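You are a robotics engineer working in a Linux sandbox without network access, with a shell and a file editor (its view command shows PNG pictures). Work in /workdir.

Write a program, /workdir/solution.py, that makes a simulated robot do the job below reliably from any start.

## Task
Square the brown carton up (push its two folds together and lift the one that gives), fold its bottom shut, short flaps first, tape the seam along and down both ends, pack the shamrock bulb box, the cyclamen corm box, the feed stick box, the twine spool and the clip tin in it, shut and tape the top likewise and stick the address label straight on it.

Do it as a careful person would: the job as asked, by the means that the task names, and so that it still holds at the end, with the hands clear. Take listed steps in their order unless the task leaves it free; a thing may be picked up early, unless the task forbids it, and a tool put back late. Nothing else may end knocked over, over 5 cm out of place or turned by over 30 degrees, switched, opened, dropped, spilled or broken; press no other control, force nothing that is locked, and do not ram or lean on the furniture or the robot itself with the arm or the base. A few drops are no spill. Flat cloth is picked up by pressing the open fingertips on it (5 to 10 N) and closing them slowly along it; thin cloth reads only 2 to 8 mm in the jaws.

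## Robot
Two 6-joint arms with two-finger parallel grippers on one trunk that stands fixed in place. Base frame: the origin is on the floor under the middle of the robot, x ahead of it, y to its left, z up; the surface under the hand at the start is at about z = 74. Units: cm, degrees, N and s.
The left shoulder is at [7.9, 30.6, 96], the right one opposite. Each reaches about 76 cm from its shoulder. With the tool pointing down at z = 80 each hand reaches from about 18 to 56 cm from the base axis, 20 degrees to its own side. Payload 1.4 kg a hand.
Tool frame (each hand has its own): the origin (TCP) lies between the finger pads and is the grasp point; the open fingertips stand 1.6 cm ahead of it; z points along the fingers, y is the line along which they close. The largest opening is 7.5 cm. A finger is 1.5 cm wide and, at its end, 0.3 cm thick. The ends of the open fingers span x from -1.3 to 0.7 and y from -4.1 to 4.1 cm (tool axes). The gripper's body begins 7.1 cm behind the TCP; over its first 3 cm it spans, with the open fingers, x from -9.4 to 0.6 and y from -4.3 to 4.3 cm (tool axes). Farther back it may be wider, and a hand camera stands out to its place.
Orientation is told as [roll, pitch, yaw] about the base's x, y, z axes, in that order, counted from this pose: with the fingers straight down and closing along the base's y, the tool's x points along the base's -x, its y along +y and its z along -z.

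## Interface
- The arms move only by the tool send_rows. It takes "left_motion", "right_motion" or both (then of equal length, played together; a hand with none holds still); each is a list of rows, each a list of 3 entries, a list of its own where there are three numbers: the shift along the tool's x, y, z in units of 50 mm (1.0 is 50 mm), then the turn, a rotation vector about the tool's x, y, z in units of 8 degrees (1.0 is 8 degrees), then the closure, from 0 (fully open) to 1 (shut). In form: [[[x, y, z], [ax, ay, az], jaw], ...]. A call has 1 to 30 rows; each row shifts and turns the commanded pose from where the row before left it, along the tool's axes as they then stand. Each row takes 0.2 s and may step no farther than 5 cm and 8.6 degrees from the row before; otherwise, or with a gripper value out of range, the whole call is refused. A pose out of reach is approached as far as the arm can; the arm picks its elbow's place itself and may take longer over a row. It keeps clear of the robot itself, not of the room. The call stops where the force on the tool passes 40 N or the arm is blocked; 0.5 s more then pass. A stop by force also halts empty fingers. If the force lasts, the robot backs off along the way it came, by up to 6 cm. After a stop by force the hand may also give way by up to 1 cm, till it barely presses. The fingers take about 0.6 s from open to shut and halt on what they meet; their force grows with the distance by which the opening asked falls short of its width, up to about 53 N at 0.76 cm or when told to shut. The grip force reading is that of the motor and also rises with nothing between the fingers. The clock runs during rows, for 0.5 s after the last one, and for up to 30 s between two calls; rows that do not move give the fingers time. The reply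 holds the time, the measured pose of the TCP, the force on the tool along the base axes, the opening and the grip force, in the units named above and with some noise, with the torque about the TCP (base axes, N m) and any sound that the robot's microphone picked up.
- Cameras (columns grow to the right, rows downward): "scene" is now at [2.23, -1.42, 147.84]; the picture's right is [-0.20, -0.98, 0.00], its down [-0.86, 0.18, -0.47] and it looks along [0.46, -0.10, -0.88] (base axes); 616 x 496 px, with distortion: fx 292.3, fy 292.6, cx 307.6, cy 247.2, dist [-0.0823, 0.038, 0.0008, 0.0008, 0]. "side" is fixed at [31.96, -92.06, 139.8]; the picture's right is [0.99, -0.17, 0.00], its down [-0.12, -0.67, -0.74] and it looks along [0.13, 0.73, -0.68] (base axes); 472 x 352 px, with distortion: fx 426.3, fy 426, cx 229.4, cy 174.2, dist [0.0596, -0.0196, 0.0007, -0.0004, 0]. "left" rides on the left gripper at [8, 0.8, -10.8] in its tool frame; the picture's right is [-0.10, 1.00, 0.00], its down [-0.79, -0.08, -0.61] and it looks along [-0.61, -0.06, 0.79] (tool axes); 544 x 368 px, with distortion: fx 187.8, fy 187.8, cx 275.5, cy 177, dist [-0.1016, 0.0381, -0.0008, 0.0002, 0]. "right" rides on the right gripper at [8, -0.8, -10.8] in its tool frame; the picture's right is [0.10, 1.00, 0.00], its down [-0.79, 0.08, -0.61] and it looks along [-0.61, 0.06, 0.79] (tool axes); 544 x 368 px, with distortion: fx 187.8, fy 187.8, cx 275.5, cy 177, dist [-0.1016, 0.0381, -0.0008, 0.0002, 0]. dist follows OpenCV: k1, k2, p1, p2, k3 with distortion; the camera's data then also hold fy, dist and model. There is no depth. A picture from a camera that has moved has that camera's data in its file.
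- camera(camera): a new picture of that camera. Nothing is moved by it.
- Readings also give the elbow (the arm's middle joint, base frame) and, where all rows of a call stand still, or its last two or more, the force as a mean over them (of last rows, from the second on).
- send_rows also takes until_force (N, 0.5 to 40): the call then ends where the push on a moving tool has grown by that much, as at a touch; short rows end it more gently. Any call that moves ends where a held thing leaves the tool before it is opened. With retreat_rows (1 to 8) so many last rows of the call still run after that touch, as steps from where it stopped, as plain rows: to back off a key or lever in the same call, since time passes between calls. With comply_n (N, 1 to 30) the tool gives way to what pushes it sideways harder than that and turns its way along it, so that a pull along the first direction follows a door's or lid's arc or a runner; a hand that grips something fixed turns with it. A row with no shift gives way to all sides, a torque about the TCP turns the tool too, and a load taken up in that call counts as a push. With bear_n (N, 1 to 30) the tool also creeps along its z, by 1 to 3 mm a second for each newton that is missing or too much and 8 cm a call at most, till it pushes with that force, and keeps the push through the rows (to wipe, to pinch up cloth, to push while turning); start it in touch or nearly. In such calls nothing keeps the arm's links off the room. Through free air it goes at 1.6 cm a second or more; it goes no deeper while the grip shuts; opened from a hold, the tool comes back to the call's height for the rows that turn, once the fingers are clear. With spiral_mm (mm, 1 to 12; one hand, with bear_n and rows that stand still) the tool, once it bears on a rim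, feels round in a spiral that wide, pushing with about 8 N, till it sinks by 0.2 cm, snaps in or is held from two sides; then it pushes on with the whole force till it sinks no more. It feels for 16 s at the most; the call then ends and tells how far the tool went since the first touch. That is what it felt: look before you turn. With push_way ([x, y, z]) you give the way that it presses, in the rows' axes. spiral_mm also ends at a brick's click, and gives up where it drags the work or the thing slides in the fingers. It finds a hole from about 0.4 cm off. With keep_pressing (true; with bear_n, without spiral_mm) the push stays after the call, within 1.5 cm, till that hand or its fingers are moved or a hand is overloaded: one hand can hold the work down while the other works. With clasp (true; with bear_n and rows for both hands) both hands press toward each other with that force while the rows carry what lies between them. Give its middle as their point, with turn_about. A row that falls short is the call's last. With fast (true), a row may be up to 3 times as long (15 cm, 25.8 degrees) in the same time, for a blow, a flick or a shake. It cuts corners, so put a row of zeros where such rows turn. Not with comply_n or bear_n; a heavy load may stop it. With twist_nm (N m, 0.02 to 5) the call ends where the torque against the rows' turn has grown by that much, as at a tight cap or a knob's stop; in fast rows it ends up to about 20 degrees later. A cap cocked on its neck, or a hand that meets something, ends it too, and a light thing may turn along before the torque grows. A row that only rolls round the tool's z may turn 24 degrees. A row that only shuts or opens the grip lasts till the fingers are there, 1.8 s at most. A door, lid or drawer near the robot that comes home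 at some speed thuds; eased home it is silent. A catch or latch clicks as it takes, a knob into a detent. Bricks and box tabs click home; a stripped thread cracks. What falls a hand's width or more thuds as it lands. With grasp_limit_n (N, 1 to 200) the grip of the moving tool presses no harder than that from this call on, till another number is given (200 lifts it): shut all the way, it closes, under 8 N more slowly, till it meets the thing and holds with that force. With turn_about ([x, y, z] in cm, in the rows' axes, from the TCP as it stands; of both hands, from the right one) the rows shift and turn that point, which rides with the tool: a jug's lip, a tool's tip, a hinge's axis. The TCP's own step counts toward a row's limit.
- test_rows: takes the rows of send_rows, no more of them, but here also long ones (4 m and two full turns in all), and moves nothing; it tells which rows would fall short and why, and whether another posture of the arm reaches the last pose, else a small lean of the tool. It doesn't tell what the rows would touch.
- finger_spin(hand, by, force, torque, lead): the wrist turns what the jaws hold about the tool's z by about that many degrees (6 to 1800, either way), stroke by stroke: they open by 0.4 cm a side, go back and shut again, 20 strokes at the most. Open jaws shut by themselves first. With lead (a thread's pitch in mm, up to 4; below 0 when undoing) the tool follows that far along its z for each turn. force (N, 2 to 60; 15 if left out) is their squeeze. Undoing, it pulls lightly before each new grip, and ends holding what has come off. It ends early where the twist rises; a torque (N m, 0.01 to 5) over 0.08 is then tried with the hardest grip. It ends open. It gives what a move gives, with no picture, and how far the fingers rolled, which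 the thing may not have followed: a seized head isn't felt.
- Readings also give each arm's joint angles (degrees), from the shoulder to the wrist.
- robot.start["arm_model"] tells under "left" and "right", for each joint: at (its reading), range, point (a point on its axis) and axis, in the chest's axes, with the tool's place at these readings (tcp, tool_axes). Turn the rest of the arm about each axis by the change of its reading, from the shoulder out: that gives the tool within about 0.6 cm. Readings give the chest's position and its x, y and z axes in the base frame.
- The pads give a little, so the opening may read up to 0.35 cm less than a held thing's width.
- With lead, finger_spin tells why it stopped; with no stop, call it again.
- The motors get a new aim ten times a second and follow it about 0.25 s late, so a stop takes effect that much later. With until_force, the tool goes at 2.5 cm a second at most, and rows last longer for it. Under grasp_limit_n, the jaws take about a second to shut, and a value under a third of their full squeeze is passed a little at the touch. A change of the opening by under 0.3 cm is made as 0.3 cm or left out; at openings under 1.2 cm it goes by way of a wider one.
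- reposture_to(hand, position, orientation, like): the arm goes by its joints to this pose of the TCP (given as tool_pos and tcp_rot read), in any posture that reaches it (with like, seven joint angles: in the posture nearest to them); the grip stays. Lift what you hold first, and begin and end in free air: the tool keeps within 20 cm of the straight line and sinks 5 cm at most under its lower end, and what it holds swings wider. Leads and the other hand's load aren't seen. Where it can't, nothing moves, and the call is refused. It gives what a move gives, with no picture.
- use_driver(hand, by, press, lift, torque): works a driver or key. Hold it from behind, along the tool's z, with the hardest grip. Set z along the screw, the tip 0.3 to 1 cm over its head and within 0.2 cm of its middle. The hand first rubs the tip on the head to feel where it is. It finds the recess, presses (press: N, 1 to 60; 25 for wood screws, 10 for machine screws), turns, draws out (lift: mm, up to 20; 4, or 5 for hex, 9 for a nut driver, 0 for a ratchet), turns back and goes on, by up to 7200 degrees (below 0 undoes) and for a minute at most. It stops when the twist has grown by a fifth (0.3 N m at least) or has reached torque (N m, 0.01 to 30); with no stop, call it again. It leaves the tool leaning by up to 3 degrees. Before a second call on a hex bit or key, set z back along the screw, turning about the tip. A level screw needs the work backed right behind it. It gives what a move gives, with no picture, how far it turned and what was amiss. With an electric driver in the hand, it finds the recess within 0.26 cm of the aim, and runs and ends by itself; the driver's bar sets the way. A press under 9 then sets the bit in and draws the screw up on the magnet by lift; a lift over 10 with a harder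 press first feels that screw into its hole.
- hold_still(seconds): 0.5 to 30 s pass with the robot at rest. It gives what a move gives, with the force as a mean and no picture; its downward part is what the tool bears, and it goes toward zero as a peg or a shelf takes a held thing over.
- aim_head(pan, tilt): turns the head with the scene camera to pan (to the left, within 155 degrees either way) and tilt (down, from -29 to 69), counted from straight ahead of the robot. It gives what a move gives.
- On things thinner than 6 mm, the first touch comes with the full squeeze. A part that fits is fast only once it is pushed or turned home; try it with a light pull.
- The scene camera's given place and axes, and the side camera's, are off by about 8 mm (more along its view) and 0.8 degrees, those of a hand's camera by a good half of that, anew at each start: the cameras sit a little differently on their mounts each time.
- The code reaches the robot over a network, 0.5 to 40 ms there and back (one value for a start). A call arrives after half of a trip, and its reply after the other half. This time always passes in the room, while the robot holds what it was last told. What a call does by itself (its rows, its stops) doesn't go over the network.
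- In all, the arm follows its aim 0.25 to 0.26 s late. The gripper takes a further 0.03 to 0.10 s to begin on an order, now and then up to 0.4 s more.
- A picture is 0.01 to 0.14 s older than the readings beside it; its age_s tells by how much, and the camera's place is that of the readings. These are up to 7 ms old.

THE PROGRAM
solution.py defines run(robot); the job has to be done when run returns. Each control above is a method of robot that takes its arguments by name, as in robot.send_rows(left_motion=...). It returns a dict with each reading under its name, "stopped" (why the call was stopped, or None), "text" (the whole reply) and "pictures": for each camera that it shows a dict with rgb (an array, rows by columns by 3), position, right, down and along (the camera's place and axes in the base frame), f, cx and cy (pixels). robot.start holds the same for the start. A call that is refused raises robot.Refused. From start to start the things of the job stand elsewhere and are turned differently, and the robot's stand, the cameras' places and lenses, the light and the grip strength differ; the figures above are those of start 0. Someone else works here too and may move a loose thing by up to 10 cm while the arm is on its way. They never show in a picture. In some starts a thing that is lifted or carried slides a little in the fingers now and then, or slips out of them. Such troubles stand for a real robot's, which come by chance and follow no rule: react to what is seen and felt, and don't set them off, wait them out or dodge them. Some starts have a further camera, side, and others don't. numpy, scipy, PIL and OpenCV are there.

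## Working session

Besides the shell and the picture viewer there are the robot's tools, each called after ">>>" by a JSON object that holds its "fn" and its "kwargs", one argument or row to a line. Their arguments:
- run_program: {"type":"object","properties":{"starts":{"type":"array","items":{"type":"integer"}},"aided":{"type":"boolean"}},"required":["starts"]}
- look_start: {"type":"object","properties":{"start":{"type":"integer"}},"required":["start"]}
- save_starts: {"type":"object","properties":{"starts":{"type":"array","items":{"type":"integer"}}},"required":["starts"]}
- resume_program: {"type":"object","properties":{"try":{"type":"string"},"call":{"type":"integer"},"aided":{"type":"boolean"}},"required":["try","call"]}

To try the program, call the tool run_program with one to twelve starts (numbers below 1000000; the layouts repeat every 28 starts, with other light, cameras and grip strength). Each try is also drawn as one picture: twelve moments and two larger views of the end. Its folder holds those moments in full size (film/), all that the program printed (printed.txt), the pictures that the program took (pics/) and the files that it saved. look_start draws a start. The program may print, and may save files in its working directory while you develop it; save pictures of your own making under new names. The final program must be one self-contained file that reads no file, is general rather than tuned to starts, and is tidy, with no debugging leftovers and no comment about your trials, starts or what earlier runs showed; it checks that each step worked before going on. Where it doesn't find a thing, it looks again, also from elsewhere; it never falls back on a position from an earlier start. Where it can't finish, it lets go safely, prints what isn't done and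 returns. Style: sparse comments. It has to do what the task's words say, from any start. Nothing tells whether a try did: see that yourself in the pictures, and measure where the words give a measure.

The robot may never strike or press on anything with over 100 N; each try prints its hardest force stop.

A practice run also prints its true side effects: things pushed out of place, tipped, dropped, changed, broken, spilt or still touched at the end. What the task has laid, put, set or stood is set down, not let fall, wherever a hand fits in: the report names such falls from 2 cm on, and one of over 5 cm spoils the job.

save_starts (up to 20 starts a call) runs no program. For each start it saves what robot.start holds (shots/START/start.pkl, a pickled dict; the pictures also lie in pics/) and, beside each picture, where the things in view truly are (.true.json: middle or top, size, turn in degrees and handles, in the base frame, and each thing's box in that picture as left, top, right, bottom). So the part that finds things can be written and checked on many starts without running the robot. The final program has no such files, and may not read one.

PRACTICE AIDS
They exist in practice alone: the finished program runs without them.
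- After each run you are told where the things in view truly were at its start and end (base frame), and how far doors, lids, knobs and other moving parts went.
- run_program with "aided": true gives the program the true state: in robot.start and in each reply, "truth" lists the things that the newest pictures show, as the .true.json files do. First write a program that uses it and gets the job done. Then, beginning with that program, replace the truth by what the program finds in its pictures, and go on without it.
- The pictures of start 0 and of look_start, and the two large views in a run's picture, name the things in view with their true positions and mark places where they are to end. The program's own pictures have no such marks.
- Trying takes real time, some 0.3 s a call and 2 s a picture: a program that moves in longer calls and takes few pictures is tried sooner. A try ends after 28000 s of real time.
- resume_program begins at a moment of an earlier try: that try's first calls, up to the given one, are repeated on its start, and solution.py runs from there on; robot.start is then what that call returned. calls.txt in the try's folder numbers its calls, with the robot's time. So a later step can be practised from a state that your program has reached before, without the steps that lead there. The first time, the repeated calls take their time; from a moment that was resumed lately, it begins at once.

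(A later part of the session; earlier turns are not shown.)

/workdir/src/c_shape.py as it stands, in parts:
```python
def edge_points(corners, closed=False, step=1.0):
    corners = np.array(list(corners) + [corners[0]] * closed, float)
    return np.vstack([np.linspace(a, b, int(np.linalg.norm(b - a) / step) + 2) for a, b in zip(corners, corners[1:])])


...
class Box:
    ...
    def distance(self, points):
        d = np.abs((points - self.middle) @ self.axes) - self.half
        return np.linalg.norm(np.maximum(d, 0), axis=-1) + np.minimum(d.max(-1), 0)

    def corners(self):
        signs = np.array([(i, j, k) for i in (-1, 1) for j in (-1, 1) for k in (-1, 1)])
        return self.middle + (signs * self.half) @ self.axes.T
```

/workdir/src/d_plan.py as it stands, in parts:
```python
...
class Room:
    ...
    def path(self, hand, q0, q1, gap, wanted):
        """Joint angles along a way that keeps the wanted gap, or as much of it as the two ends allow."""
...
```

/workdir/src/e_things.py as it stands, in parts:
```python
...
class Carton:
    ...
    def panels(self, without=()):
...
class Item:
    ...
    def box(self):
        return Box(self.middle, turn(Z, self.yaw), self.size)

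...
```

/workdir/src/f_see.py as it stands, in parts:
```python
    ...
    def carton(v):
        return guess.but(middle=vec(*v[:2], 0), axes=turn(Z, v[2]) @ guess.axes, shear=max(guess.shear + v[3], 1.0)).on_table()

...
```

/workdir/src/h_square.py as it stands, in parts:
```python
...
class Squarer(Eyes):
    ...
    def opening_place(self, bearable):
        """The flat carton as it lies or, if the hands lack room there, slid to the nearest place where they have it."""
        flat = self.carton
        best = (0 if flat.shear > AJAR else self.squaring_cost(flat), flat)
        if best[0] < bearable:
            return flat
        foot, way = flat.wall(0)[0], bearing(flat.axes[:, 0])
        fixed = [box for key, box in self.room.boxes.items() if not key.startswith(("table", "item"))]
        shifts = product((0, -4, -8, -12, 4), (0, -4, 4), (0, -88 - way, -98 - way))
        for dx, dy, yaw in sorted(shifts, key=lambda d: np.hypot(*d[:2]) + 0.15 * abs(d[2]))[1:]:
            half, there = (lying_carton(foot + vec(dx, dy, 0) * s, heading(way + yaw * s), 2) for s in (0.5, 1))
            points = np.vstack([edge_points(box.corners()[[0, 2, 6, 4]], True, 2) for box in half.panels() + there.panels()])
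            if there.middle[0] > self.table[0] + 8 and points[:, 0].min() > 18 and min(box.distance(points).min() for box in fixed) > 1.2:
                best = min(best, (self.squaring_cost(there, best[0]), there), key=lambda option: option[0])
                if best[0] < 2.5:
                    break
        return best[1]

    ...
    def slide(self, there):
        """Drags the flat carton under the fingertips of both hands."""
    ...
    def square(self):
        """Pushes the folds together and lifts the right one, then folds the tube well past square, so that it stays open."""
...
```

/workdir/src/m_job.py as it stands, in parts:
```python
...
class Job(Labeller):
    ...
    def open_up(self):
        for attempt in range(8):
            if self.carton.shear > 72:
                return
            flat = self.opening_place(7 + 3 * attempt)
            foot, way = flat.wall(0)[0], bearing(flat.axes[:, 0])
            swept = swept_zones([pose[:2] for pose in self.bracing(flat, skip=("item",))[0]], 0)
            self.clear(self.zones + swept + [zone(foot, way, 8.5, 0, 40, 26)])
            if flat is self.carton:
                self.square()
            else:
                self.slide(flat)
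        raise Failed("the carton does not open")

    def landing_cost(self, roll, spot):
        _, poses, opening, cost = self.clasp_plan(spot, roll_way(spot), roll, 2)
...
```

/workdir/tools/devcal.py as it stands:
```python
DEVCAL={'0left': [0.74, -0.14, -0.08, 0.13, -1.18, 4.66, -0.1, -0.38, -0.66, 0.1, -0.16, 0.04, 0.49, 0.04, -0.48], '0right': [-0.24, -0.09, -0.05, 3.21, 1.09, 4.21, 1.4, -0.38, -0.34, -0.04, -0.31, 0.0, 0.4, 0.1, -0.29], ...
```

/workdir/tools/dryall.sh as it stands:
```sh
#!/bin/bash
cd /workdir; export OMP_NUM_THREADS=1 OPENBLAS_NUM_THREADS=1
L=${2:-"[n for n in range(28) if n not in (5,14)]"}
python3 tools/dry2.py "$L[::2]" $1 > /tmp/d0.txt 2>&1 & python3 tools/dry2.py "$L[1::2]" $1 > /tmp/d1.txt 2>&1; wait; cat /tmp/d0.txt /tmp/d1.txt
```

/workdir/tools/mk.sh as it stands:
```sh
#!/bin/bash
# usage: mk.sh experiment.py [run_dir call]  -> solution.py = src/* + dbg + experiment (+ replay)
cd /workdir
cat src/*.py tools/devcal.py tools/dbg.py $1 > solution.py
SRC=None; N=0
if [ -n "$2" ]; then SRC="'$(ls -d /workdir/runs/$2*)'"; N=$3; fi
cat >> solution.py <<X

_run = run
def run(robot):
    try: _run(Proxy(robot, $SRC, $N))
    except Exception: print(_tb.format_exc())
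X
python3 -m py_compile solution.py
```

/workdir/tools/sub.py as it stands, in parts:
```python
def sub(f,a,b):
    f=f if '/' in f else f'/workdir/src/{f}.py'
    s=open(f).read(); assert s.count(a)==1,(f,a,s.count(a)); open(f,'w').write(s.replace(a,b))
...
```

```bash
cd /workdir && cat tools/sub.py && python3 - <<'X'
import sys; sys.path.insert(0,'tools')
from sub import *
sub('h_square','''        shifts = product((0, -4, -8, -12, 4), (0, -4, 4), (0, -88 - way, -98 - way))
''','''
        def gap(carton):
            points = np.vstack([edge_points(box.corners()[[0, 2, 6, 4]], True, 2) for box in carton.panels()])
            return min(points[:, 0].min() - 16.8, *(box.distance(points).min() for box in fixed))

        shifts = product((0, -4, -8, -12, 4), (0, -4, 4), (0, -88 - way, -98 - way))
''')
sub('h_square','''            points = np.vstack([edge_points(box.corners()[[0, 2, 6, 4]], True, 2) for box in half.panels() + there.panels()])
            if there.middle[0] > self.table[0] + 8 and points[:, 0].min() > 18 and min(box.distance(points).min() for box in fixed) > 1.2:
''','''            if there.middle[0] > self.table[0] + 8 and gap(there) > 1.2 and gap(half) > min(gap(flat), 1.2):
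''')
sub('m_job','''        for attempt in range(8):
            if self.carton.shear > 72:
                return
            flat = self.opening_place(7 + 3 * attempt)
''','''        slides = 0
        for _ in range(10):
            if self.carton.shear > 72:
                return
            flat = self.opening_place((7 if self.cracks < 2 else 2.5) + 3 * slides)
''')
sub('m_job','''            if flat is self.carton:
                self.square()
            else:
                self.slide(flat)
''','''            if flat is self.carton:
                self.square()
                slides = 0
            else:
                self.slide(flat)
                slides += 1
''')
X
cat src/i_fold.py src/k_pack.py
```

```text
def sub(f,a,b):
    f=f if '/' in f else f'/workdir/src/{f}.py'
    s=open(f).read(); assert s.count(a)==1,(f,a,s.count(a)); open(f,'w').write(s.replace(a,b))
def cut(f,a,b,new):
    f=f if '/' in f else f'/workdir/src/{f}.py'
    s=open(f).read(); i=s.index(a); j=s.index(b,i) if b else len(s); open(f,'w').write(s[:i]+new+s[j:])


HEEL = vec(-5, 0, -1.85)
SOFT_GRIP, FULL_GRIP, PIN = 12, 200, 17
BENT = 74


class Folder(Squarer):
    def flap_stroke(self, hand, i, angles, choices, offset=0.0, radius=6.7, force=(3, 0), **more):
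        carton = self.carton
        flaps = [carton.flap(carton.upper, i, a) for a in angles]
        tips = [hinge + way * r + out * 0.4 + offset for (hinge, _, way, out), r in zip(flaps, np.broadcast_to(radius, len(flaps)))]
        poses = self.room.stroke(hand, tips, choices, [carton.folded({i: a}).panels() for a in angles], **more)
        return pressed(poses, 1, [force[1] * way - force[0] * out for _, _, way, out in flaps])

    def approach(self, hand, pose, offset, wanted=2.5):
        self.go(hand, pose[0] + offset, pose[1], pose[2], wanted)

    def bend(self, paths, **options):
        self.must(paths, **options)
        if any(np.linalg.norm(self.rig.pose(hand)[0] - self.rig.goal[hand][0]) > 2.3 for hand in paths):
            raise Failed("a flap does not give")

    def fold_short(self, peak):
        carton, angles = self.carton, np.linspace(0, peak, 10)
        paths = {}
        for hand, i in zip(HANDS, (3, 1)):
            out = carton.wall(i)[2]
            ways = [out * cos(a) - carton.frame()[1] * sin(a) for a in (0, 25, 45)]
            choices = [[aim(-way * sin(lean) - Z * cos(lean), way) for lean in np.interp(angles, (0, 135), (55, 12))] for way in ways]
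            paths[hand] = self.flap_stroke(hand, i, angles, choices, other=())
            self.approach(hand, paths[hand][0], out * 3)
        self.bend(paths, step=0.8)
        self.must({h: [p[:3] + (NO_PUSH,) for p in path[:1:-1]] for h, path in paths.items()}, step=1.2)
        if moved(carton, self.see_carton(carton.folded({1: peak * 0.55, 3: peak * 0.55}))) > 5:
            raise Failed("the carton slid away under the short flaps")

    def pinch_poses(self, carton, i, angles, **more):
        """The left hand on the left edge of a long flap, rolling with it."""
        ex = carton.frame()[0]
        flaps = [carton.flap(carton.upper, i, a) for a in angles]
        tips = [hinge + way * 7 - ex * 10.8 for hinge, _, way, _ in flaps]
        choices = [[aim(ex * cos(dip) - way * sin(dip), -way) for _, _, way, _ in flaps] for dip in (10, 25, 0)]
        scenes = [carton.panels(without=[(carton.upper, i)])] * len(angles)
        poses = self.room.stroke("left", tips, choices, scenes, point=np.zeros(3), opening=0.4, stiff=(40, 6, 40), **more)
        return pressed(poses, 1, -Z * 2)

    def take_flap(self, i, pose):
        """A flap that is missed is taken to be bent farther."""
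        p, R = pose[:2]
        self.approach("left", (p, R, 0.3), -R[:, 2] * 6, 2)
        if moved(self.carton, self.see_carton()) > 1:
            raise Failed("the carton has moved")
        self.must({"left": [(p,)]}, step=1)
        self.must({"left": [(p, R, 1)]}, grasp_limit_n=FULL_GRIP)
        if not 0.12 < self.rig.opening("left") < 0.6:
            self.carton = self.carton.folded({i: (self.carton.flaps[self.carton.upper, i] + 22) % 66})
            raise Failed("the long flap was not gripped")

    def leave_flap(self, pose, jaw):
        p, R = pose[:2]
        out = self.room.ease("left", p - R[:, 2] * 4.5, R, 0 * Z, stiff=(1, 1, 5), wanted=3, play=14, other=())[:2]
        self.must({"left": [(p, R, jaw, NO_PUSH)]})
        self.must({"left": [(p - R[:, 2] * 1.5, out[1]), out]}, step=1, spin=4)

    def fold_near(self):
        """The right hand's fingers bar the short flaps until the near long one lies over them."""
        carton = self.carton
        ex, ey, top = carton.frame()
        near = carton.sides()[0]
        flat = carton.folded({1: 90, 3: 90})
        R = aim(-ex * sin(37) - Z * cos(37), Z)
        bar = (top + ey * 2.2 - Z * 0.8 - R @ HEEL, R, 1, (-Z * 4, HEEL))
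        above = self.room.ease("right", top + ey * 2.5 + Z * 10 + ex * 4, R, HEEL, other=(), extra=flat.panels())[:2] + (1, NO_PUSH)
        path = self.pinch_poses(flat, near, np.maximum((0, 14, 28, 42, 55, 66, 76), carton.flaps[carton.upper, near]), other=())
        self.take_flap(near, path[0])
        self.approach("right", above, 0, 2)
        self.must({"right": [(bar[0] + Z * 4, R), bar]}, step=0.8)
        self.bend({"left": path[:4]}, step=0.7, spin=4)
        self.must({"right": [(bar[0] + Z, R, 1, NO_PUSH), (bar[0] + Z * 4,), above, (above[0] + ex * 8 - ey * 4,)]}, step=1.2)
        self.must({"left": path[4:] + [pose[:3] + (NO_PUSH,) for pose in path[:2:-1]]}, step=0.8, spin=4)
        self.leave_flap(path[3], 0.6)
        self.see_carton(flat.folded({near: 33}))

    def holding(self, other=None):
        """The open left hand's way over the near flap, until it has a fingertip on each."""
        ex, ey, _ = self.carton.frame()
        choices = [aim(ex * sin(a) - Z * cos(a), -Z) for a in (40, 25)] + [aim(ex * sin(45) - Z * cos(45), Z)]
        path = self.flap_stroke("left", self.carton.sides()[0], (12, 30, 50, 65, 80, 92), choices, ey * 4.1 - ex * 8.7, np.linspace(6.8, 4, 6), (5, 2),
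                                opening=7.5, stiff=(20, 0.5, 20), other=other, apart=4)
        return [(p, R, 0, push) for p, R, _, push in path]

    def pinning(self):
        """The right fingertips' way down on the far flap, where that arm leaves room for the left hand."""
        ex, ey, _ = self.carton.frame()
        more = dict(stiff=(1.2, 1.2, 0.4), other=self.holding(())[:3], apart=4)
        plans = [(self.flap_stroke("right", self.carton.sides()[1], (BENT, 92), spun(-ex * 0.7 - Z, -ey), ex * s, 6.2, **more), self.room.cost + s / 5)
                 for s in (5, 7, 9)]
        return min(plans, key=lambda plan: plan[1])[0]

    def hold_shut(self):
        """The left hand bends the far flap down and the right one pins it; then the open left hand takes the near one along and holds both."""
        rig, carton = self.rig, self.carton
        ex = carton.frame()[0]
        far = carton.sides()[1]
        path = self.pinch_poses(carton, far, np.linspace(carton.flaps[carton.upper, far], BENT, 6), other=())
        right = self.pinning()
        self.take_flap(far, path[0])
        self.bend({"left": path}, step=0.7, spin=4)
        self.carton = carton.folded({far: BENT})
        self.approach("right", right[0], Z * 4, 2)
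        self.must({"right": [right[0][:3], (None, None, 1, (-Z * 5, TIP))]}, step=0.6)
        self.leave_flap(path[-1], 0.83)
        self.must({"right": [right[1][:3], (None, None, 1, (-Z * PIN - cross(Z, ex), TIP))]}, step=0.6)
        if moved(carton, self.see_carton(carton.folded({far: 90}))) > 3:
            raise Failed("the carton slid away under the far flap")
        carton = self.carton
        ex, ey, _ = carton.frame()
        left = self.holding()
        self.approach("left", left[0], Z * 1.5 - ex * 5, 1.5)
        self.must({"left": [left[0][:3]] + left[1:] + [(None, None, 0, (ex + ey * 1.5 - Z * 12, TIP)), ()]}, step=0.6)
        p = right[-1][0]
        self.must({"right": [(p, None, 1, NO_PUSH), (p + Z * 7 + ex * 4,)]}, step=1.2)
        self.bear_down(left[-1])
        self.see_carton(carton.folded({0: 90, 1: 90, 2: 90, 3: 90}))
        if moved(carton, self.carton) > 2 or abs(rig.pose("left")[0][2] - rig.goal["left"][0][2]) > 1.2:
            raise Failed("the flaps are not held shut")

    def hold_down(self):
        """Pins flaps that some tape already keeps shut."""
        pose = self.holding()[-1]
        self.approach("left", pose, Z * 4, 1.5)
        self.must({"left": [pose[:3]]}, step=0.6)
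        self.bear_down(pose)
        self.see_carton()

    def bear_down(self, pose):
        """Only steep fingers get a hold on the card. They push toward the carton's middle, or it would tip."""
        ex = self.carton.frame()[0]
        p, R = self.rig.pose("left")
        tip = vec(*(p + R @ TIP)[:2], (pose[0] + pose[1] @ TIP)[2])
        steep = aim(ex * sin(28) - Z * cos(28), pose[1][:, 0])
        self.must({"left": [(tip - steep @ TIP, steep, 0, (ex * 3.5 - Z * PIN, TIP))]}, step=0.6, spin=3)


# Along the seam, across it, the end toward which the fingers lean, their leans, their bank, and the colours of what may lie there.
SLOTS = [(6.4, 4.4, 1, (31, 35, 27), 18, "green pink"), (-6.5, 4.4, -1, (31, 35, 27), 18, "blue"), (6.5, -2.2, 1, (31, 35, 27), -2, "green pink"),
         (-6.5, -1.9, -1, (34, 37), -2, "tan yellow"), (-0.9, -1.5, -1, (0, 5), 1, "tan yellow")]
LEANS = (0, 15, 30, 40, 50)


def slots_for(item, free):
    return [slot for slot in free if ITEMS[item.name][0] in slot[5]]


class Packer(Taper):
    def fit(self, hand, item):
        """A function that tells how well the hand fits at the item: positive where it reaches and is clear."""
        arm = self.rig.arms[hand]
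        gaps = self.room.checker(hand, min(7.5, item.size[1] + 2.2), ("table", "item " + item.name), self.carton.panels(), ())
        overhead = self.room.boxes["feeder label"].distance(item.rim()).min()

        def merit(yaw, lean, bank=0.0):
            p, R = item.grip(yaw, lean, bank)
            spare = min(arm.reach(p + Z * up, R) for up in (0, 5)) - 8
            return spare if spare < 0 else min(spare / 5, 2.5, gaps(arm.joints(p, R))[1].min() - 0.4, 3 * overhead - 1)
        return merit

    def pick(self, hand, item, yaw, lean, bank=0.0):
        """Gives False where the item has gone elsewhere or stays behind."""
        rig, room, name = self.rig, self.room, item.name
        p, R = item.grip(yaw, lean, bank)
        skew = 0 if item.round else abs(wrap(yaw - item.yaw, 180))
        jaw = jaw_for(item.size[1] + 2.2 + skew / 10)
        self.go(hand, p + Z * 7, R, jaw, 2)
        self.look_again(hand, name, partial(self.see_item, name), item.middle)
        seen = self.items[name]
        turned = 0 if item.round else wrap(seen.yaw - item.yaw, 180)
        p, R = seen.grip(yaw + turned, lean, bank)
        if np.linalg.norm(rig.goal[hand][0] - p - Z * 7) > 2 or abs(turned) > 12:
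            return False
        self.must({hand: [(p + Z * 4.5, R), (p,)]}, step=1.2)
        self.must({hand: [(p, R, 1)]}, grasp_limit_n=SOFT_GRIP)
        if not -0.8 < rig.opening(hand) - item.size[1] < 0.9 + skew / 12 + abs(bank) / 15:
            self.must({hand: [(p, R, jaw), (p + Z * 7,)]}, step=2)
            self.tumbled.add(name)
            return False
        room.forget("item " + name)
        self.take_up(hand, name, (seen.box().corners() - p) @ R, partial(self.set_down, hand, seen, p, R))
        self.must({hand: [(p + Z * 5,)]}, step=1.5)
        return True

    def release(self, hand, item):
        self.unload(hand)
        self.note(item)
        self.must({hand: [(None, None, jaw_for(self.rig.opening(hand) + 1.2))]})

    def set_down(self, hand, item, p, R):
        self.go(hand, p + Z * 5, R, wanted=2)
        self.must({hand: [(p - Z * 0.3,), ()]}, step=0.8)
        self.release(hand, item)
        self.must({hand: [(p + Z * 7,)]}, step=2)

    def best_packing(self, item, slots):
        """Merit, slot, and the right hand's yaw and lean at the item."""
        merit = self.fit("right", item)
        options = [(merit(yaw, lean) - 0.3 * rank, slot, yaw, lean) for slot in slots for rank, lean in enumerate(slot[3]) for yaw in item.yaws()]
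        return max(options, key=lambda option: option[0])

    def stow(self, item, slot, lean):
        """Lowers the held item along the carton's middle, then aslant to its place."""
        rig, carton = self.rig, self.carton
        ex, ey, _ = carton.frame()
        placed = item.at(carton.middle + ex * slot[0] + ey * slot[1], bearing(ex * slot[2]), TABLE + 2 * CARD)
        p, R = placed.grip(placed.yaw, lean)
        foot = R.T @ (placed.middle - p - Z * placed.size[2] / 2)
        ground = p + R @ foot + Z * abs(sin(slot[4])) * item.size[1] / 2
        # A finger may brush the near wall, but the wrist has to pass the far flap.
        panels = carton.but(middle=carton.middle - ey * 0.4).panels()
        p, R, _ = self.room.ease("right", ground, turn(ex, slot[4]) @ R, foot, item.size[1] + 1, (2, 4, 6), wanted=1.0, skip=("table", "item"), extra=panels, other=())
        inward = -ey * ((p - carton.middle) @ ey) * 0.85
        tips = [p + inward * min(up / 12, 1) + Z * up for up in (21.5, 17, 12, 7)]
        poses = self.room.stroke("right", tips, [R], [panels] * 4, point=np.zeros(3), opening=item.size[1], wanted=1.5, other=())
        self.go("right", *poses[0], wanted=2)
        poses.append((p + inward * 0.2 + Z * 3.5, R))
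        if rig.follow({"right": poses[1:]}, step=1.5):
            rig.follow({"right": [(p - Z * 0.3,), ()]}, step=0.7)
        height = rig.pose("right")[0][2]
        if height < p[2] + 4.3 and not self.slipped("right"):
            self.packed[item.name] = slot
            self.release("right", placed)
        self.must({"right": [pose for pose in poses[:0:-1] if pose[0][2] > height] + poses[:1]}, step=2)
        if item.name not in self.packed:
            raise Failed(f"the {item.name} did not go in")

    def best_take(self, item, hands=HANDS, leans=LEANS):
        """Merit, hand, yaw, lean and bank."""
        best = (-np.inf,)
        twists = [(0, 0)] if item.round else list(product((0, 10, -10, 20, -20), (0, 12, -12)))
        for hand in hands:
            merit = self.fit(hand, item)
            for lean, (skew, bank), yaw in product(leans, twists, item.yaws()):
                loss = abs(skew) / 16 + abs(bank) / 12 + lean / 100 + 0.3 * (hand == "right")
                if 2.5 - loss > best[0]:
                    best = max(best, (merit(yaw + skew, lean, bank) - loss, hand, yaw + skew, lean, bank))
        return best

    def neighbours(self, item):
        return [box for key, box in self.room.boxes.items() if key not in ("table", "item " + item.name)] + self.carton.panels()

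    def free_place(self, item, take, zones, slots, space):
        """Outside the zones and, if it can be, where the right hand packs the item from."""
        _, hand, _, lean, bank = take
        others = self.neighbours(item)

        def gap(points):
            return min([box.distance(points).min() + 2.1 - space for box in others] + [zone.distance(points).min() for zone in zones])

        spots = [vec(x, y, TABLE + 2) for x in np.arange(self.table[0] + 3, 70, space + 0.4) for y in np.arange(self.table[1] - 3, -18, -space - 0.4)]
        best = (-np.inf, None)
        for spot in sorted((s for s in spots if gap(s) > 4.2), key=lambda s: np.linalg.norm(s - shoulder("right"))):
            far = np.linalg.norm(spot - shoulder("right")) / 25
            if best[0] > 2.4 - far:
                break
            for there in (item.at(spot, to) for to in range(-180, 180, 20)):
                clear = gap(there.rim())
                if clear > 2.1 and self.room.boxes["table"].distance(there.rim() * (1, 1, 0) + Z * (TABLE - 4)).max() < -0.3:
                    merit = min(self.fit(hand, there)(there.yaw, lean, bank), 1.5, clear / 2.5)
                    if merit > -0.3 and merit + 1 - far > best[0]:
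                        merit += np.clip(self.best_packing(there, slots[:1])[0], 0, 1) - far
                        best = max(best, (merit, there), key=lambda option: option[0])
        return best[1]

    def relay(self, item, zones, slots):
        takes = sorted((self.best_take(item, [hand], [lean]) for hand in HANDS for lean in LEANS), reverse=True)
        for space, take in product((2.1, 1), [take for take in takes if take[0] >= min(takes[0][0], 0.2)]):
            there = self.free_place(item, take, zones, slots, space)
            if there:
                break
        else:
            raise Failed(f"no place was found to set the {item.name}")
        _, hand, yaw, lean, bank = take
        self.rest(HANDS[hand == "left"])
        if self.pick(hand, item, yaw, lean, bank):
            self.set_down(hand, there, *there.grip(there.yaw, lean, bank))
        self.rest("right")

    def drag(self, item):
        """Shifts an item that cannot be gripped to a better place, with a fingertip behind it or on it. Gives False if there is no way."""
        others = self.neighbours(item)
        now = np.array([box.distance(item.rim()).min() for box in others])
        for far, way in product((5, 8, 12, 16), map(heading, sorted(range(-180, 180, 20), key=lambda a: -abs(a)))):
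            ends = item, item.at(item.middle + way * far, item.yaw)
            swept = np.vstack([item.rim() + way * s for s in np.arange(1, far + 0.5)])
            if self.room.boxes["table"].distance(swept * (1, 1, 0) + Z * (TABLE - 4)).max() > -1.5:
                continue
            if any(box.distance(swept).min() < min(gap, 1.5) for box, gap in zip(others, now)) or self.best_take(ends[1])[0] < 1:
                continue
            back, half = ((item.middle - item.rim()) @ way).max() + 1.3, item.size[2] / 2
            styles = ((Z * half - way, (15, 30), 8, 1), (Z * (1.2 - half) - way * back, (20, 35, 55), 90, 0))
            for (offset, leans, play, press), hand in product(styles, HANDS):
                out = heading(bearing(item.middle - shoulder(hand)))
                choices = [R for lean in leans for R in spun(out * sin(lean) - Z * cos(lean), -Z, (0, 90, -90))]
                start, end = self.room.stroke(hand, [at.middle + offset for at in ends], choices, [self.carton.panels() + [at.box()] for at in ends],
                                              stiff=(0.6, 0.6, 0.3), wanted=1.5, play=play, skip=("item " + item.name,), other=())
                if self.room.cost < 3:
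                    self.rest(HANDS[hand == "left"])
                    self.go(hand, start[0] + Z * 5, start[1], 1, 1.5)
                    down, pull = (-Z * 5 * press, TIP), ((way * 2 - Z * 5) * press, TIP)
                    self.must({hand: [start, (*start, 1, down), (*start, 1, pull), end, (*end, 1, NO_PUSH), (end[0] + Z * 5,)]}, step=0.7)
                    self.note(ends[1])
                    self.tumbled.add(item.name)
                    self.rest(hand)
                    self.seek(item.name, partial(self.see_item, item.name), ends[1].middle, far + 3)
                    return True
        return False

    def shift_one(self, names, zones, free):
        """Moves the easiest of these items; where none can be had, one that lies next to them."""
        takes = sorted(((min(self.best_take(self.items[name])[0], 1) - self.items[name].middle[0] / 500, name) for name in names), reverse=True)
        merit, name = takes[0]
        if merit < 0.2:
            if any(self.drag(self.items[name]) for _, name in takes):
                return
            beside = [i for i in self.items.values() if i.name not in self.packed and np.linalg.norm(i.middle - self.items[name].middle) < 16]
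            zones = zones + [Box(self.items[name].middle, np.eye(3), (16, 16, 16))]
            name = max(beside, key=lambda i: self.best_take(i)[0]).name
        item = self.items[name]
        self.relay(item, zones, slots_for(item, free))

    def in_the_way(self, zones, margin):
        return [name for name, item in self.items.items() if name not in self.packed and any(z.distance(item.rim()).min() < margin for z in zones)]

    def clear(self, zones, margin=1.7):
        """Gives True if anything had to be moved."""
        for count in range(12):
            blocking = self.in_the_way(zones, margin)
            if not blocking:
                return count > 0
            self.shift_one(blocking, zones, SLOTS)
        raise Failed("the work place could not be cleared")

    def pack(self):
        for _ in range(24):
            free = [slot for slot in SLOTS if slot not in self.packed.values()]
            waiting = [name for name in ITEMS if name not in self.packed]
            if not waiting:
                self.room.forget("item")
                return
            options = [(self.best_packing(item, slots_for(item, free)), item) for item in map(self.items.get, waiting)]
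            (merit, slot, yaw, lean), item = max(options, key=lambda option: option[0][0] + 3 * (option[0][0] >= 0.3 and not option[1].round))
            if merit < 0.3:
                self.shift_one(waiting, [], free)
                continue
            self.rest("left")
            if self.pick("right", item, yaw, lean):
                self.stow(item, slot, lean)
                self.see_carton()
        raise Failed("not packed: " + ", ".join(waiting))
```

```bash
cd /workdir && time tools/dryall.sh 99 "[2,20,22,27,7,21,0,17]" 2>&1 | cut -c1-220 | tail -30
```

```text
2: r[ 52. -24.] s[ 45. -17.] p[ 43. -17.] cy>40,4 tw>38,14 fe>48,14 [r-67 l18] | d R d d d R cy>40,24 fe>48,14 R d cy>40,4 sh>40,4 cl>40,4 d d 47s 
     4:carry/clasp_plan costr 51; 5:carry/clasp_plan costr 53; 5:landing_cost/clasp_plan costl 27; 8:carry/clasp_plan costr 53; 8:tape_seam/hold_shut reachr 4.2; 10:label/take_label hitl feeder 3.1; 10:label/press_label 
22: r[ 44. -23.] s[ 43.5 -24. ] p[ 41. -28.] sh>30,24 drag-cy[-5. -0.] cy>43,27 [r-60 l50] | d R d d d R R d fe>30,-3 cy>30,-3 cl>30,-10 d d 52s 
     4:carry/clasp_plan costr 71; 4:tape_seam/hold_shut reachr 7; 4:tape_seam/take_gun reachr 7; 5:carry/clasp_plan costr 69; 5:landing_cost/clasp_plan costl 13; 8:carry/clasp_plan costr 71; 8:carry/clasp_plan costl 13; 
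7: r[ 52. -18.] s[ 45. -17.] p[ 43. -17.] fe>40,32 cy>56,17 [r-60 l50] | d R d d d R R d fe>40,4 sh>40,4 tw>38,4 cy>40,4 cl>40,4 d d 57s 
     4:carry/clasp_plan costr 51; 5:carry/clasp_plan costr 52; 8:carry/clasp_plan costr 53; 8:tape_seam/hold_shut reachr 4.2; 10:label/take_label hitl feeder 3.1; 10:label/press_label reachr 6; 10:label/rest reachr 6
0: r[ 47. -25.] s[ 43.5 -17. ] p[ 41. -17.] tw>33,10 fe>38,2 cy>36,20 [r-59 l1] | d R d d d R cy>36,20 R d sh>36,12 fe>36,4 d d 53s 
     2:carry/clasp_plan costr 14; 4:carry/clasp_plan costr 46; 4:tape_seam/hold_shut reachr 6; 4:tape_seam/take_gun reachr 6; 5:carry/clasp_plan costr 46; 8:carry/clasp_plan costr 44; 8:tape_seam/hold_shut reachr 5; 8:ta
20: r[ 44. -28.] s[ 41. -28.] p[ 41. -28.] sh>30,-0 cy>30,12 slide[-3. -1.]-21 [r-59 l27] | d R d d d R R d drag-cl[-4.  3.] cl>30,-10 d d 52s 
     1:squaring_cost/cracking costr 72; 2:carry/clasp_plan costr 28; 2:carry/clasp_plan costl 14; 2:_c/carry hitl feeder l 0.9; 3:fold_flaps/fold_short reachr 4.1; 4:carry/clasp_plan costr 75; 4:_c/carry reachr 5; 4:tape
27: r[ 52. -17.] s[ 45. -17.] p[ 43. -17.] sh>40,30 [r-59 l51] | d R d d d R R d sh>40,4 fe>40,4 tw>38,4 cl>40,4 drag-cy[-5.  0.] cy>40,7 d d 49s 
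     4:carry/clasp_plan costr 51; 4:tape_seam/take_gun reachr 4.6; 5:carry/clasp_plan costr 52; 5:_c/carry hitl feeder l 0.6; 5:_c/carry hitl feeder 0.2; 8:carry/clasp_plan costr 53; 8:tape_seam/hold_shut reachr 4.2; 10:
21: r[ 47. -17.] s[ 43.5 -17. ] p[ 41. -17.] fe>36,10 tw>33,20 sh>36,30 slide[-6.  4.]13 [r-48 l17] | d R d d d R fe>43,20 R d sh>36,4 cy>36,4 cl>36,2 d d 70s 
     1:squaring_cost/bracing costl 115; 1:squaring_cost/cracking costr 41; 4:carry/clasp_plan costr 46; 4:tape_seam/hold_shut reachr 6; 4:tape_seam/take_gun reachr 5; 5:carry/clasp_plan costr 46; 5:landing_cost/clasp_pla
17: r[ 44. -22.] s[ 43.5 -23. ] p[ 41. -22.] slide[-3. -1.]-23 [r-58 l2] | d R d d d R R d cl>30,-0 tw>28,-3 drag-cy[-5. -0.] cy>30,-0 d d 57s 
     1:squaring_cost/cracking costr 18; 2:carry/clasp_plan costr 16; 4:carry/clasp_plan costr 67; 4:tape_seam/hold_shut reachr 7; 4:tape_seam/take_gun reachr 7; 5:carry/clasp_plan costr 65; 5:landing_cost/clasp_plan cost
real	3m48.809s
user	7m12.378s
sys	0m1.666s
```

```bash
cd /workdir && cp -r src old/src21 && tools/mk.sh exp/job.py && echo ok
```

```text
ok
```

>>> {"fn": "run_program", "kwargs": {
  "starts": [30,48,50,33,55,35,49,28,45,38,40,41],
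  "aided": true
}}

```text
start 30: the program ran to its end; ended at 1445 s after 573 calls; force stops 0; side effects: none; picture: runs/116_start30/film.png
truly, at the start (base frame, cm): shamrock bulb box middle [59.7, 20.5, 76.0], turned 99.0 degrees; brown carton inside top [47.6, -21.7, 82.8], turned -97.0 degrees; cyclamen corm box middle [48.9, 2.1, 76.0], turned -167.0 degrees; feed stick box middle [55.7, 10.1, 75.2], turned -175.0 degrees; twine spool middle [55.4, -5.6, 75.9], turned -93.0 degrees; clip tin middle [71.7, 20.4, 75.5], turned -76.0 degrees; address label middle [67.8, -2.4, 81.5], turned -113.0 degrees; brown carton left bottom flap middle [43.5, -17.7, 74.9], turned to 0.0 degrees (shut 90.0, open 0.0); brown carton front bottom flap middle [42.7, -21.2, 74.2], turned to 0.0 degrees (shut 90.0, open 0.0); brown carton back bottom flap middle [40.8, -38.0, 75.2], turned to 0.0 degrees (shut 90.0, open 0.0); brown carton left wall middle [52.5, -18.8, 74.9], turned to 2.0 degrees (shut 90.0, open 0.0); brown carton back wall middle [50.1, -39.1, 75.2], turned to 178.0 degrees (shut 90.0, open 0.0); spider plantlet middle [54.9, 58.3, 79.8], turned 90.0 degrees; brown carton left top flap middle [61.4, -19.8, 74.9], turned to 0.0 degrees (shut 90.0, open 0.0); brown carton front top flap middle [61.4, -23.3, 74.2], turned to 0.0 degrees (shut 90.0, open 0.0); brown carton back top flap middle [59.4, -40.2, 75.2], turned to 0.0 degrees (shut 90.0, open 0.0)
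truly, at the end (base frame, cm): shamrock bulb box middle [47.0, -24.2, 76.7], turned 142.0 degrees; brown carton inside top [44.1, -18.3, 74.8], turned -42.0 degrees; cyclamen corm box middle [51.2, -19.6, 76.7], turned -42.0 degrees; feed stick box middle [42.6, -10.3, 75.9], turned -44.0 degrees; twine spool middle [38.0, -16.2, 76.6], turned -77.0 degrees; clip tin middle [42.6, -19.2, 75.8], turned -76.0 degrees; address label middle [40.8, -20.5, 84.5], turned -129.0 degrees; brown carton back wall middle [38.3, -24.8, 79.2], turned to 89.9 degrees (shut 90.0, open 0.0); spider plantlet middle [54.9, 58.3, 79.8], turned 90.0 degrees; brown carton back top flap middle [41.2, -21.5, 84.3], turned to 90.1 degrees (shut 90.0, open 0.0); brown carton right top flap middle [50.0, -23.5, 83.9], turned to 89.9 degrees (shut 90.0, open 0.0); spider plantlet middle [61.9, 58.3, 79.8], turned 90.0 degrees
truly, parts that move: brown carton left bottom flap turns from 90 (shut) to 0 (open) degrees: 0 at the start, 0 to 133.5 on the way, 89.7 at the end; brown carton front bottom flap turns from 90 (shut) to 0 (open) degrees: 0 at the start, -1.4 to 90.3 on the way, 90 at the end; brown carton back bottom flap turns from 90 (shut) to 0 (open) degrees: 0 at the start, 0 to 90.3 on the way, 90 at the end; brown carton left wall turns from 90 (shut) to 0 (open) degrees: 2 at the start, 2 to 135 on the way, 90.1 at the end; brown carton back wall turns from 90 (shut) to 0 (open) degrees: 178 at the start, 45 to 178 on the way, 89.9 at the end; brown carton left top flap turns from 90 (shut) to 0 (open) degrees: 0 at the start, 0 to 126.5 on the way, 89.9 at the end; brown carton front top flap turns from 90 (shut) to 0 (open) degrees: 0 at the start, 0 to 90.3 on the way, 89.9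 at the end; brown carton back top flap turns from 90 (shut) to 0 (open) degrees: 0 at the start, -1.5 to 90.3 on the way, 90.1 at the end

start 48: the program ran to its end; ended at 1915 s after 1019 calls; force stops 0; side effects: none; picture: runs/116_start48/film.png
truly, at the start (base frame, cm): brown carton middle [43.8, -32.2, 74.2], turned -67.0 degrees; shamrock bulb box middle [29.1, -13.1, 76.0], turned 96.0 degrees; brown carton inside top [39.7, -33.9, 82.8], turned -67.0 degrees; cyclamen corm box middle [38.2, -8.5, 76.0], turned 27.0 degrees; feed stick box middle [48.0, 12.9, 75.2], turned 5.0 degrees; twine spool middle [40.4, 5.5, 75.9], turned -137.0 degrees; clip tin middle [69.2, 1.3, 75.5], turned 109.0 degrees; address label middle [54.7, -6.9, 81.5], turned -94.0 degrees; brown carton left bottom flap middle [34.1, -32.5, 74.9], turned to 0.0 degrees (shut 90.0, open 0.0); spider plantlet middle [44.9, 53.3, 79.8], turned 90.0 degrees; brown carton left wall middle [42.4, -29.0, 74.9], turned to 2.0 degrees (shut 90.0, open 0.0); brown carton front bottom flap middle [35.1, -35.9, 74.2], turned to 0.0 degrees (shut 90.0, open 0.0); spider plantlet middle [51.9, 53.3, 79.8], turned 90.0 degrees; brown carton left top flap middle [50.7, -25.5, 74.9], turned to 0.0 degrees (shut 90.0, open 0.0); brown carton front top flap middle [52.4, -28.5, 74.2], turned to 0.0 degrees (shut 90.0, open 0.0); blue vial middle [46.5, 64.0, 78.1], turned 90.0 degrees
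truly, at the end (base frame, cm): brown carton middle [48.3, -25.6, 79.2], turned -63.0 degrees; shamrock bulb box middle [46.6, -32.9, 76.7], turned -63.0 degrees; brown carton inside top [40.6, -29.5, 74.8], turned -63.0 degrees; cyclamen corm box middle [40.9, -35.9, 76.7], turned 118.0 degrees; feed stick box middle [41.1, -22.0, 75.9], turned 118.0 degrees; twine spool middle [35.6, -24.9, 76.6], turned -20.0 degrees; clip tin middle [38.3, -29.4, 75.8], turned 85.0 degrees; address label middle [54.7, -6.9, 81.5], turned -94.0 degrees; brown carton back top flap middle [36.6, -31.4, 84.3], turned to 90.2 degrees (shut 90.0, open 0.0); spider plantlet middle [44.9, 53.3, 79.8], turned 90.0 degrees; brown carton back wall middle [32.8, -33.4, 79.2], turned to 90.0 degrees (shut 90.0, open 0.0); brown carton right top flap middle [44.1, -36.5, 83.9], turned to 90.0 degrees (shut 90.0, open 0.0); spider plantlet middle [51.9, 53.3, 79.8], turned 90.0 degrees; red tape gun middle [39.1, -70.1, 76.9], turned -125.0 degrees; blue vial middle [46.5, 64.0, 78.1], turned 90.0 degrees; brown carton front top flap middle [44.4, -27.5, 84.3], turned to 90.3 degrees (shut 90.0, open 0.0)
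truly, parts that move: brown carton left bottom flap turns from 90 (shut) to 0 (open) degrees: 0 at the start, 0 to 127.6 on the way, 89.7 at the end; brown carton left wall turns from 90 (shut) to 0 (open) degrees: 2 at the start, 2 to 135 on the way, 90 at the end; brown carton front bottom flap turns from 90 (shut) to 0 (open) degrees: 0 at the start, -0.6 to 90.3 on the way, 90 at the end; brown carton left top flap turns from 90 (shut) to 0 (open) degrees: 0 at the start, 0 to 124.9 on the way, 90 at the end; brown carton front top flap turns from 90 (shut) to 0 (open) degrees: 0 at the start, -0.2 to 90.3 on the way, 90.3 at the end; brown carton back bottom flap turns from 90 (shut) to 0 (open) degrees: 0 at the start, 0 to 90.3 on the way, 90 at the end; brown carton back wall turns from 90 (shut) to 0 (open) degrees: 178 at the start, 45 to 178 on the way, 90 at the end; brown carton back top flap turns from 90 (shut) to 0 (open) degrees: 0 at the start, -2.7 to 90.3 on the way, 90.2 at the end

start 50: the program ran to its end; ended at 1429 s after 570 calls; force stops 0; side effects: none; picture: runs/116_start50/film.png
truly, at the start (base frame, cm): shamrock bulb box middle [32.6, 2.1, 76.0], turned -173.0 degrees; brown carton inside top [40.0, -21.5, 82.8], turned -90.0 degrees; cyclamen corm box middle [43.8, -2.7, 76.0], turned 130.0 degrees; feed stick box middle [31.0, 14.8, 75.2], turned 34.0 degrees; twine spool middle [43.9, 17.0, 75.9], turned 64.0 degrees; clip tin middle [60.2, 10.9, 75.5], turned 3.0 degrees; address label middle [54.0, -1.0, 81.5], turned -90.0 degrees; brown carton left bottom flap middle [35.5, -18.0, 74.9], turned to 0.0 degrees (shut 90.0, open 0.0); brown carton front bottom flap middle [35.1, -21.5, 74.2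], turned to 0.0 degrees (shut 90.0, open 0.0); brown carton left wall middle [44.5, -18.0, 74.9], turned to 2.0 degrees (shut 90.0, open 0.0); brown carton back bottom flap middle [35.1, -38.5, 75.2], turned to 0.0 degrees (shut 90.0, open 0.0); spider plantlet middle [44.9, 58.3, 79.8], turned 90.0 degrees; brown carton back wall middle [44.5, -38.5, 75.2], turned to 178.0 degrees (shut 90.0, open 0.0); brown carton right bottom flap middle [35.5, -42.0, 74.5], turned to -0.0 degrees (shut 90.0, open 0.0); brown carton left top flap middle [53.5, -18.0, 74.9], turned to 0.0 degrees (shut 90.0, open 0.0); brown carton front top flap middle [53.9, -21.5, 74.2], turned to 0.0 degrees (shut 90.0, open 0.0)
truly, at the end (base frame, cm): brown carton middle [50.3, -19.0, 79.2], turned -50.0 degrees; shamrock bulb box middle [50.2, -26.5, 76.7], turned 129.0 degrees; brown carton inside top [43.7, -24.5, 74.8], turned -50.0 degrees; cyclamen corm box middle [45.7, -30.9, 76.7], turned 131.0 degrees; feed stick box middle [43.2, -16.7, 75.9], turned 129.0 degrees; clip tin middle [41.6, -25.2, 75.8], turned 13.0 degrees; address label middle [40.0, -25.7, 84.5], turned -140.0 degrees; spider plantlet middle [44.9, 58.3, 79.8], turned 90.0 degrees; brown carton back wall middle [37.1, -30.1, 79.2], turned to 90.1 degrees (shut 90.0, open 0.0); brown carton back top flap middle [40.4, -27.4, 84.3], turned to 90.2 degrees (shut 90.0, open 0.0); spider plantlet middle [51.9, 58.3, 79.8], turned 90.0 degrees; red tape gun middle [45.7, -62.8, 76.9], turned 2.0 degrees; brown carton right top flap middle [48.8, -30.6, 83.9], turned to 90.0 degrees (shut 90.0, open 0.0); brown carton right wall middle [51.5, -33.9, 79.2], turned to 89.9 degrees (shut 90.0, open 0.0); brown carton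 left top flap middle [38.6, -18.5, 83.9], turned to 90.0 degrees (shut 90.0, open 0.0); brown carton back bottom flap middle [40.4, -27.4, 74.2], turned to 90.0 degrees (shut 90.0, open 0.0)
truly, parts that move: brown carton left bottom flap turns from 90 (shut) to 0 (open) degrees: 0 at the start, 0 to 131.5 on the way, 89.7 at the end; brown carton front bottom flap turns from 90 (shut) to 0 (open) degrees: 0 at the start, -0.9 to 90.3 on the way, 90 at the end; brown carton left wall turns from 90 (shut) to 0 (open) degrees: 2 at the start, 2 to 111.8 on the way, 89.9 at the end; brown carton back bottom flap turns from 90 (shut) to 0 (open) degrees: 0 at the start, -0.2 to 90.3 on the way, 90 at the end; brown carton back wall turns from 90 (shut) to 0 (open) degrees: 178 at the start, 45 to 178 on the way, 90.1 at the end; brown carton right bottom flap turns from 90 (shut) to 0 (open) degrees: -0 at the start, -0 to 130.4 on the way, 89.7 at the end; brown carton left top flap turns from 90 (shut) to 0 (open) degrees: 0 at the start, 0 to 127.8 on the way, 90 at the end; brown carton front top flap turns from 90 (shut) to 0 (open) degrees: 0 at the start, -0.6 to 90.3 on the way, 90.2 at the end

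start 33: the program ran to its end; ended at 1346 s after 533 calls; force stops 0; side effects: none; picture: runs/116_start33/film.png
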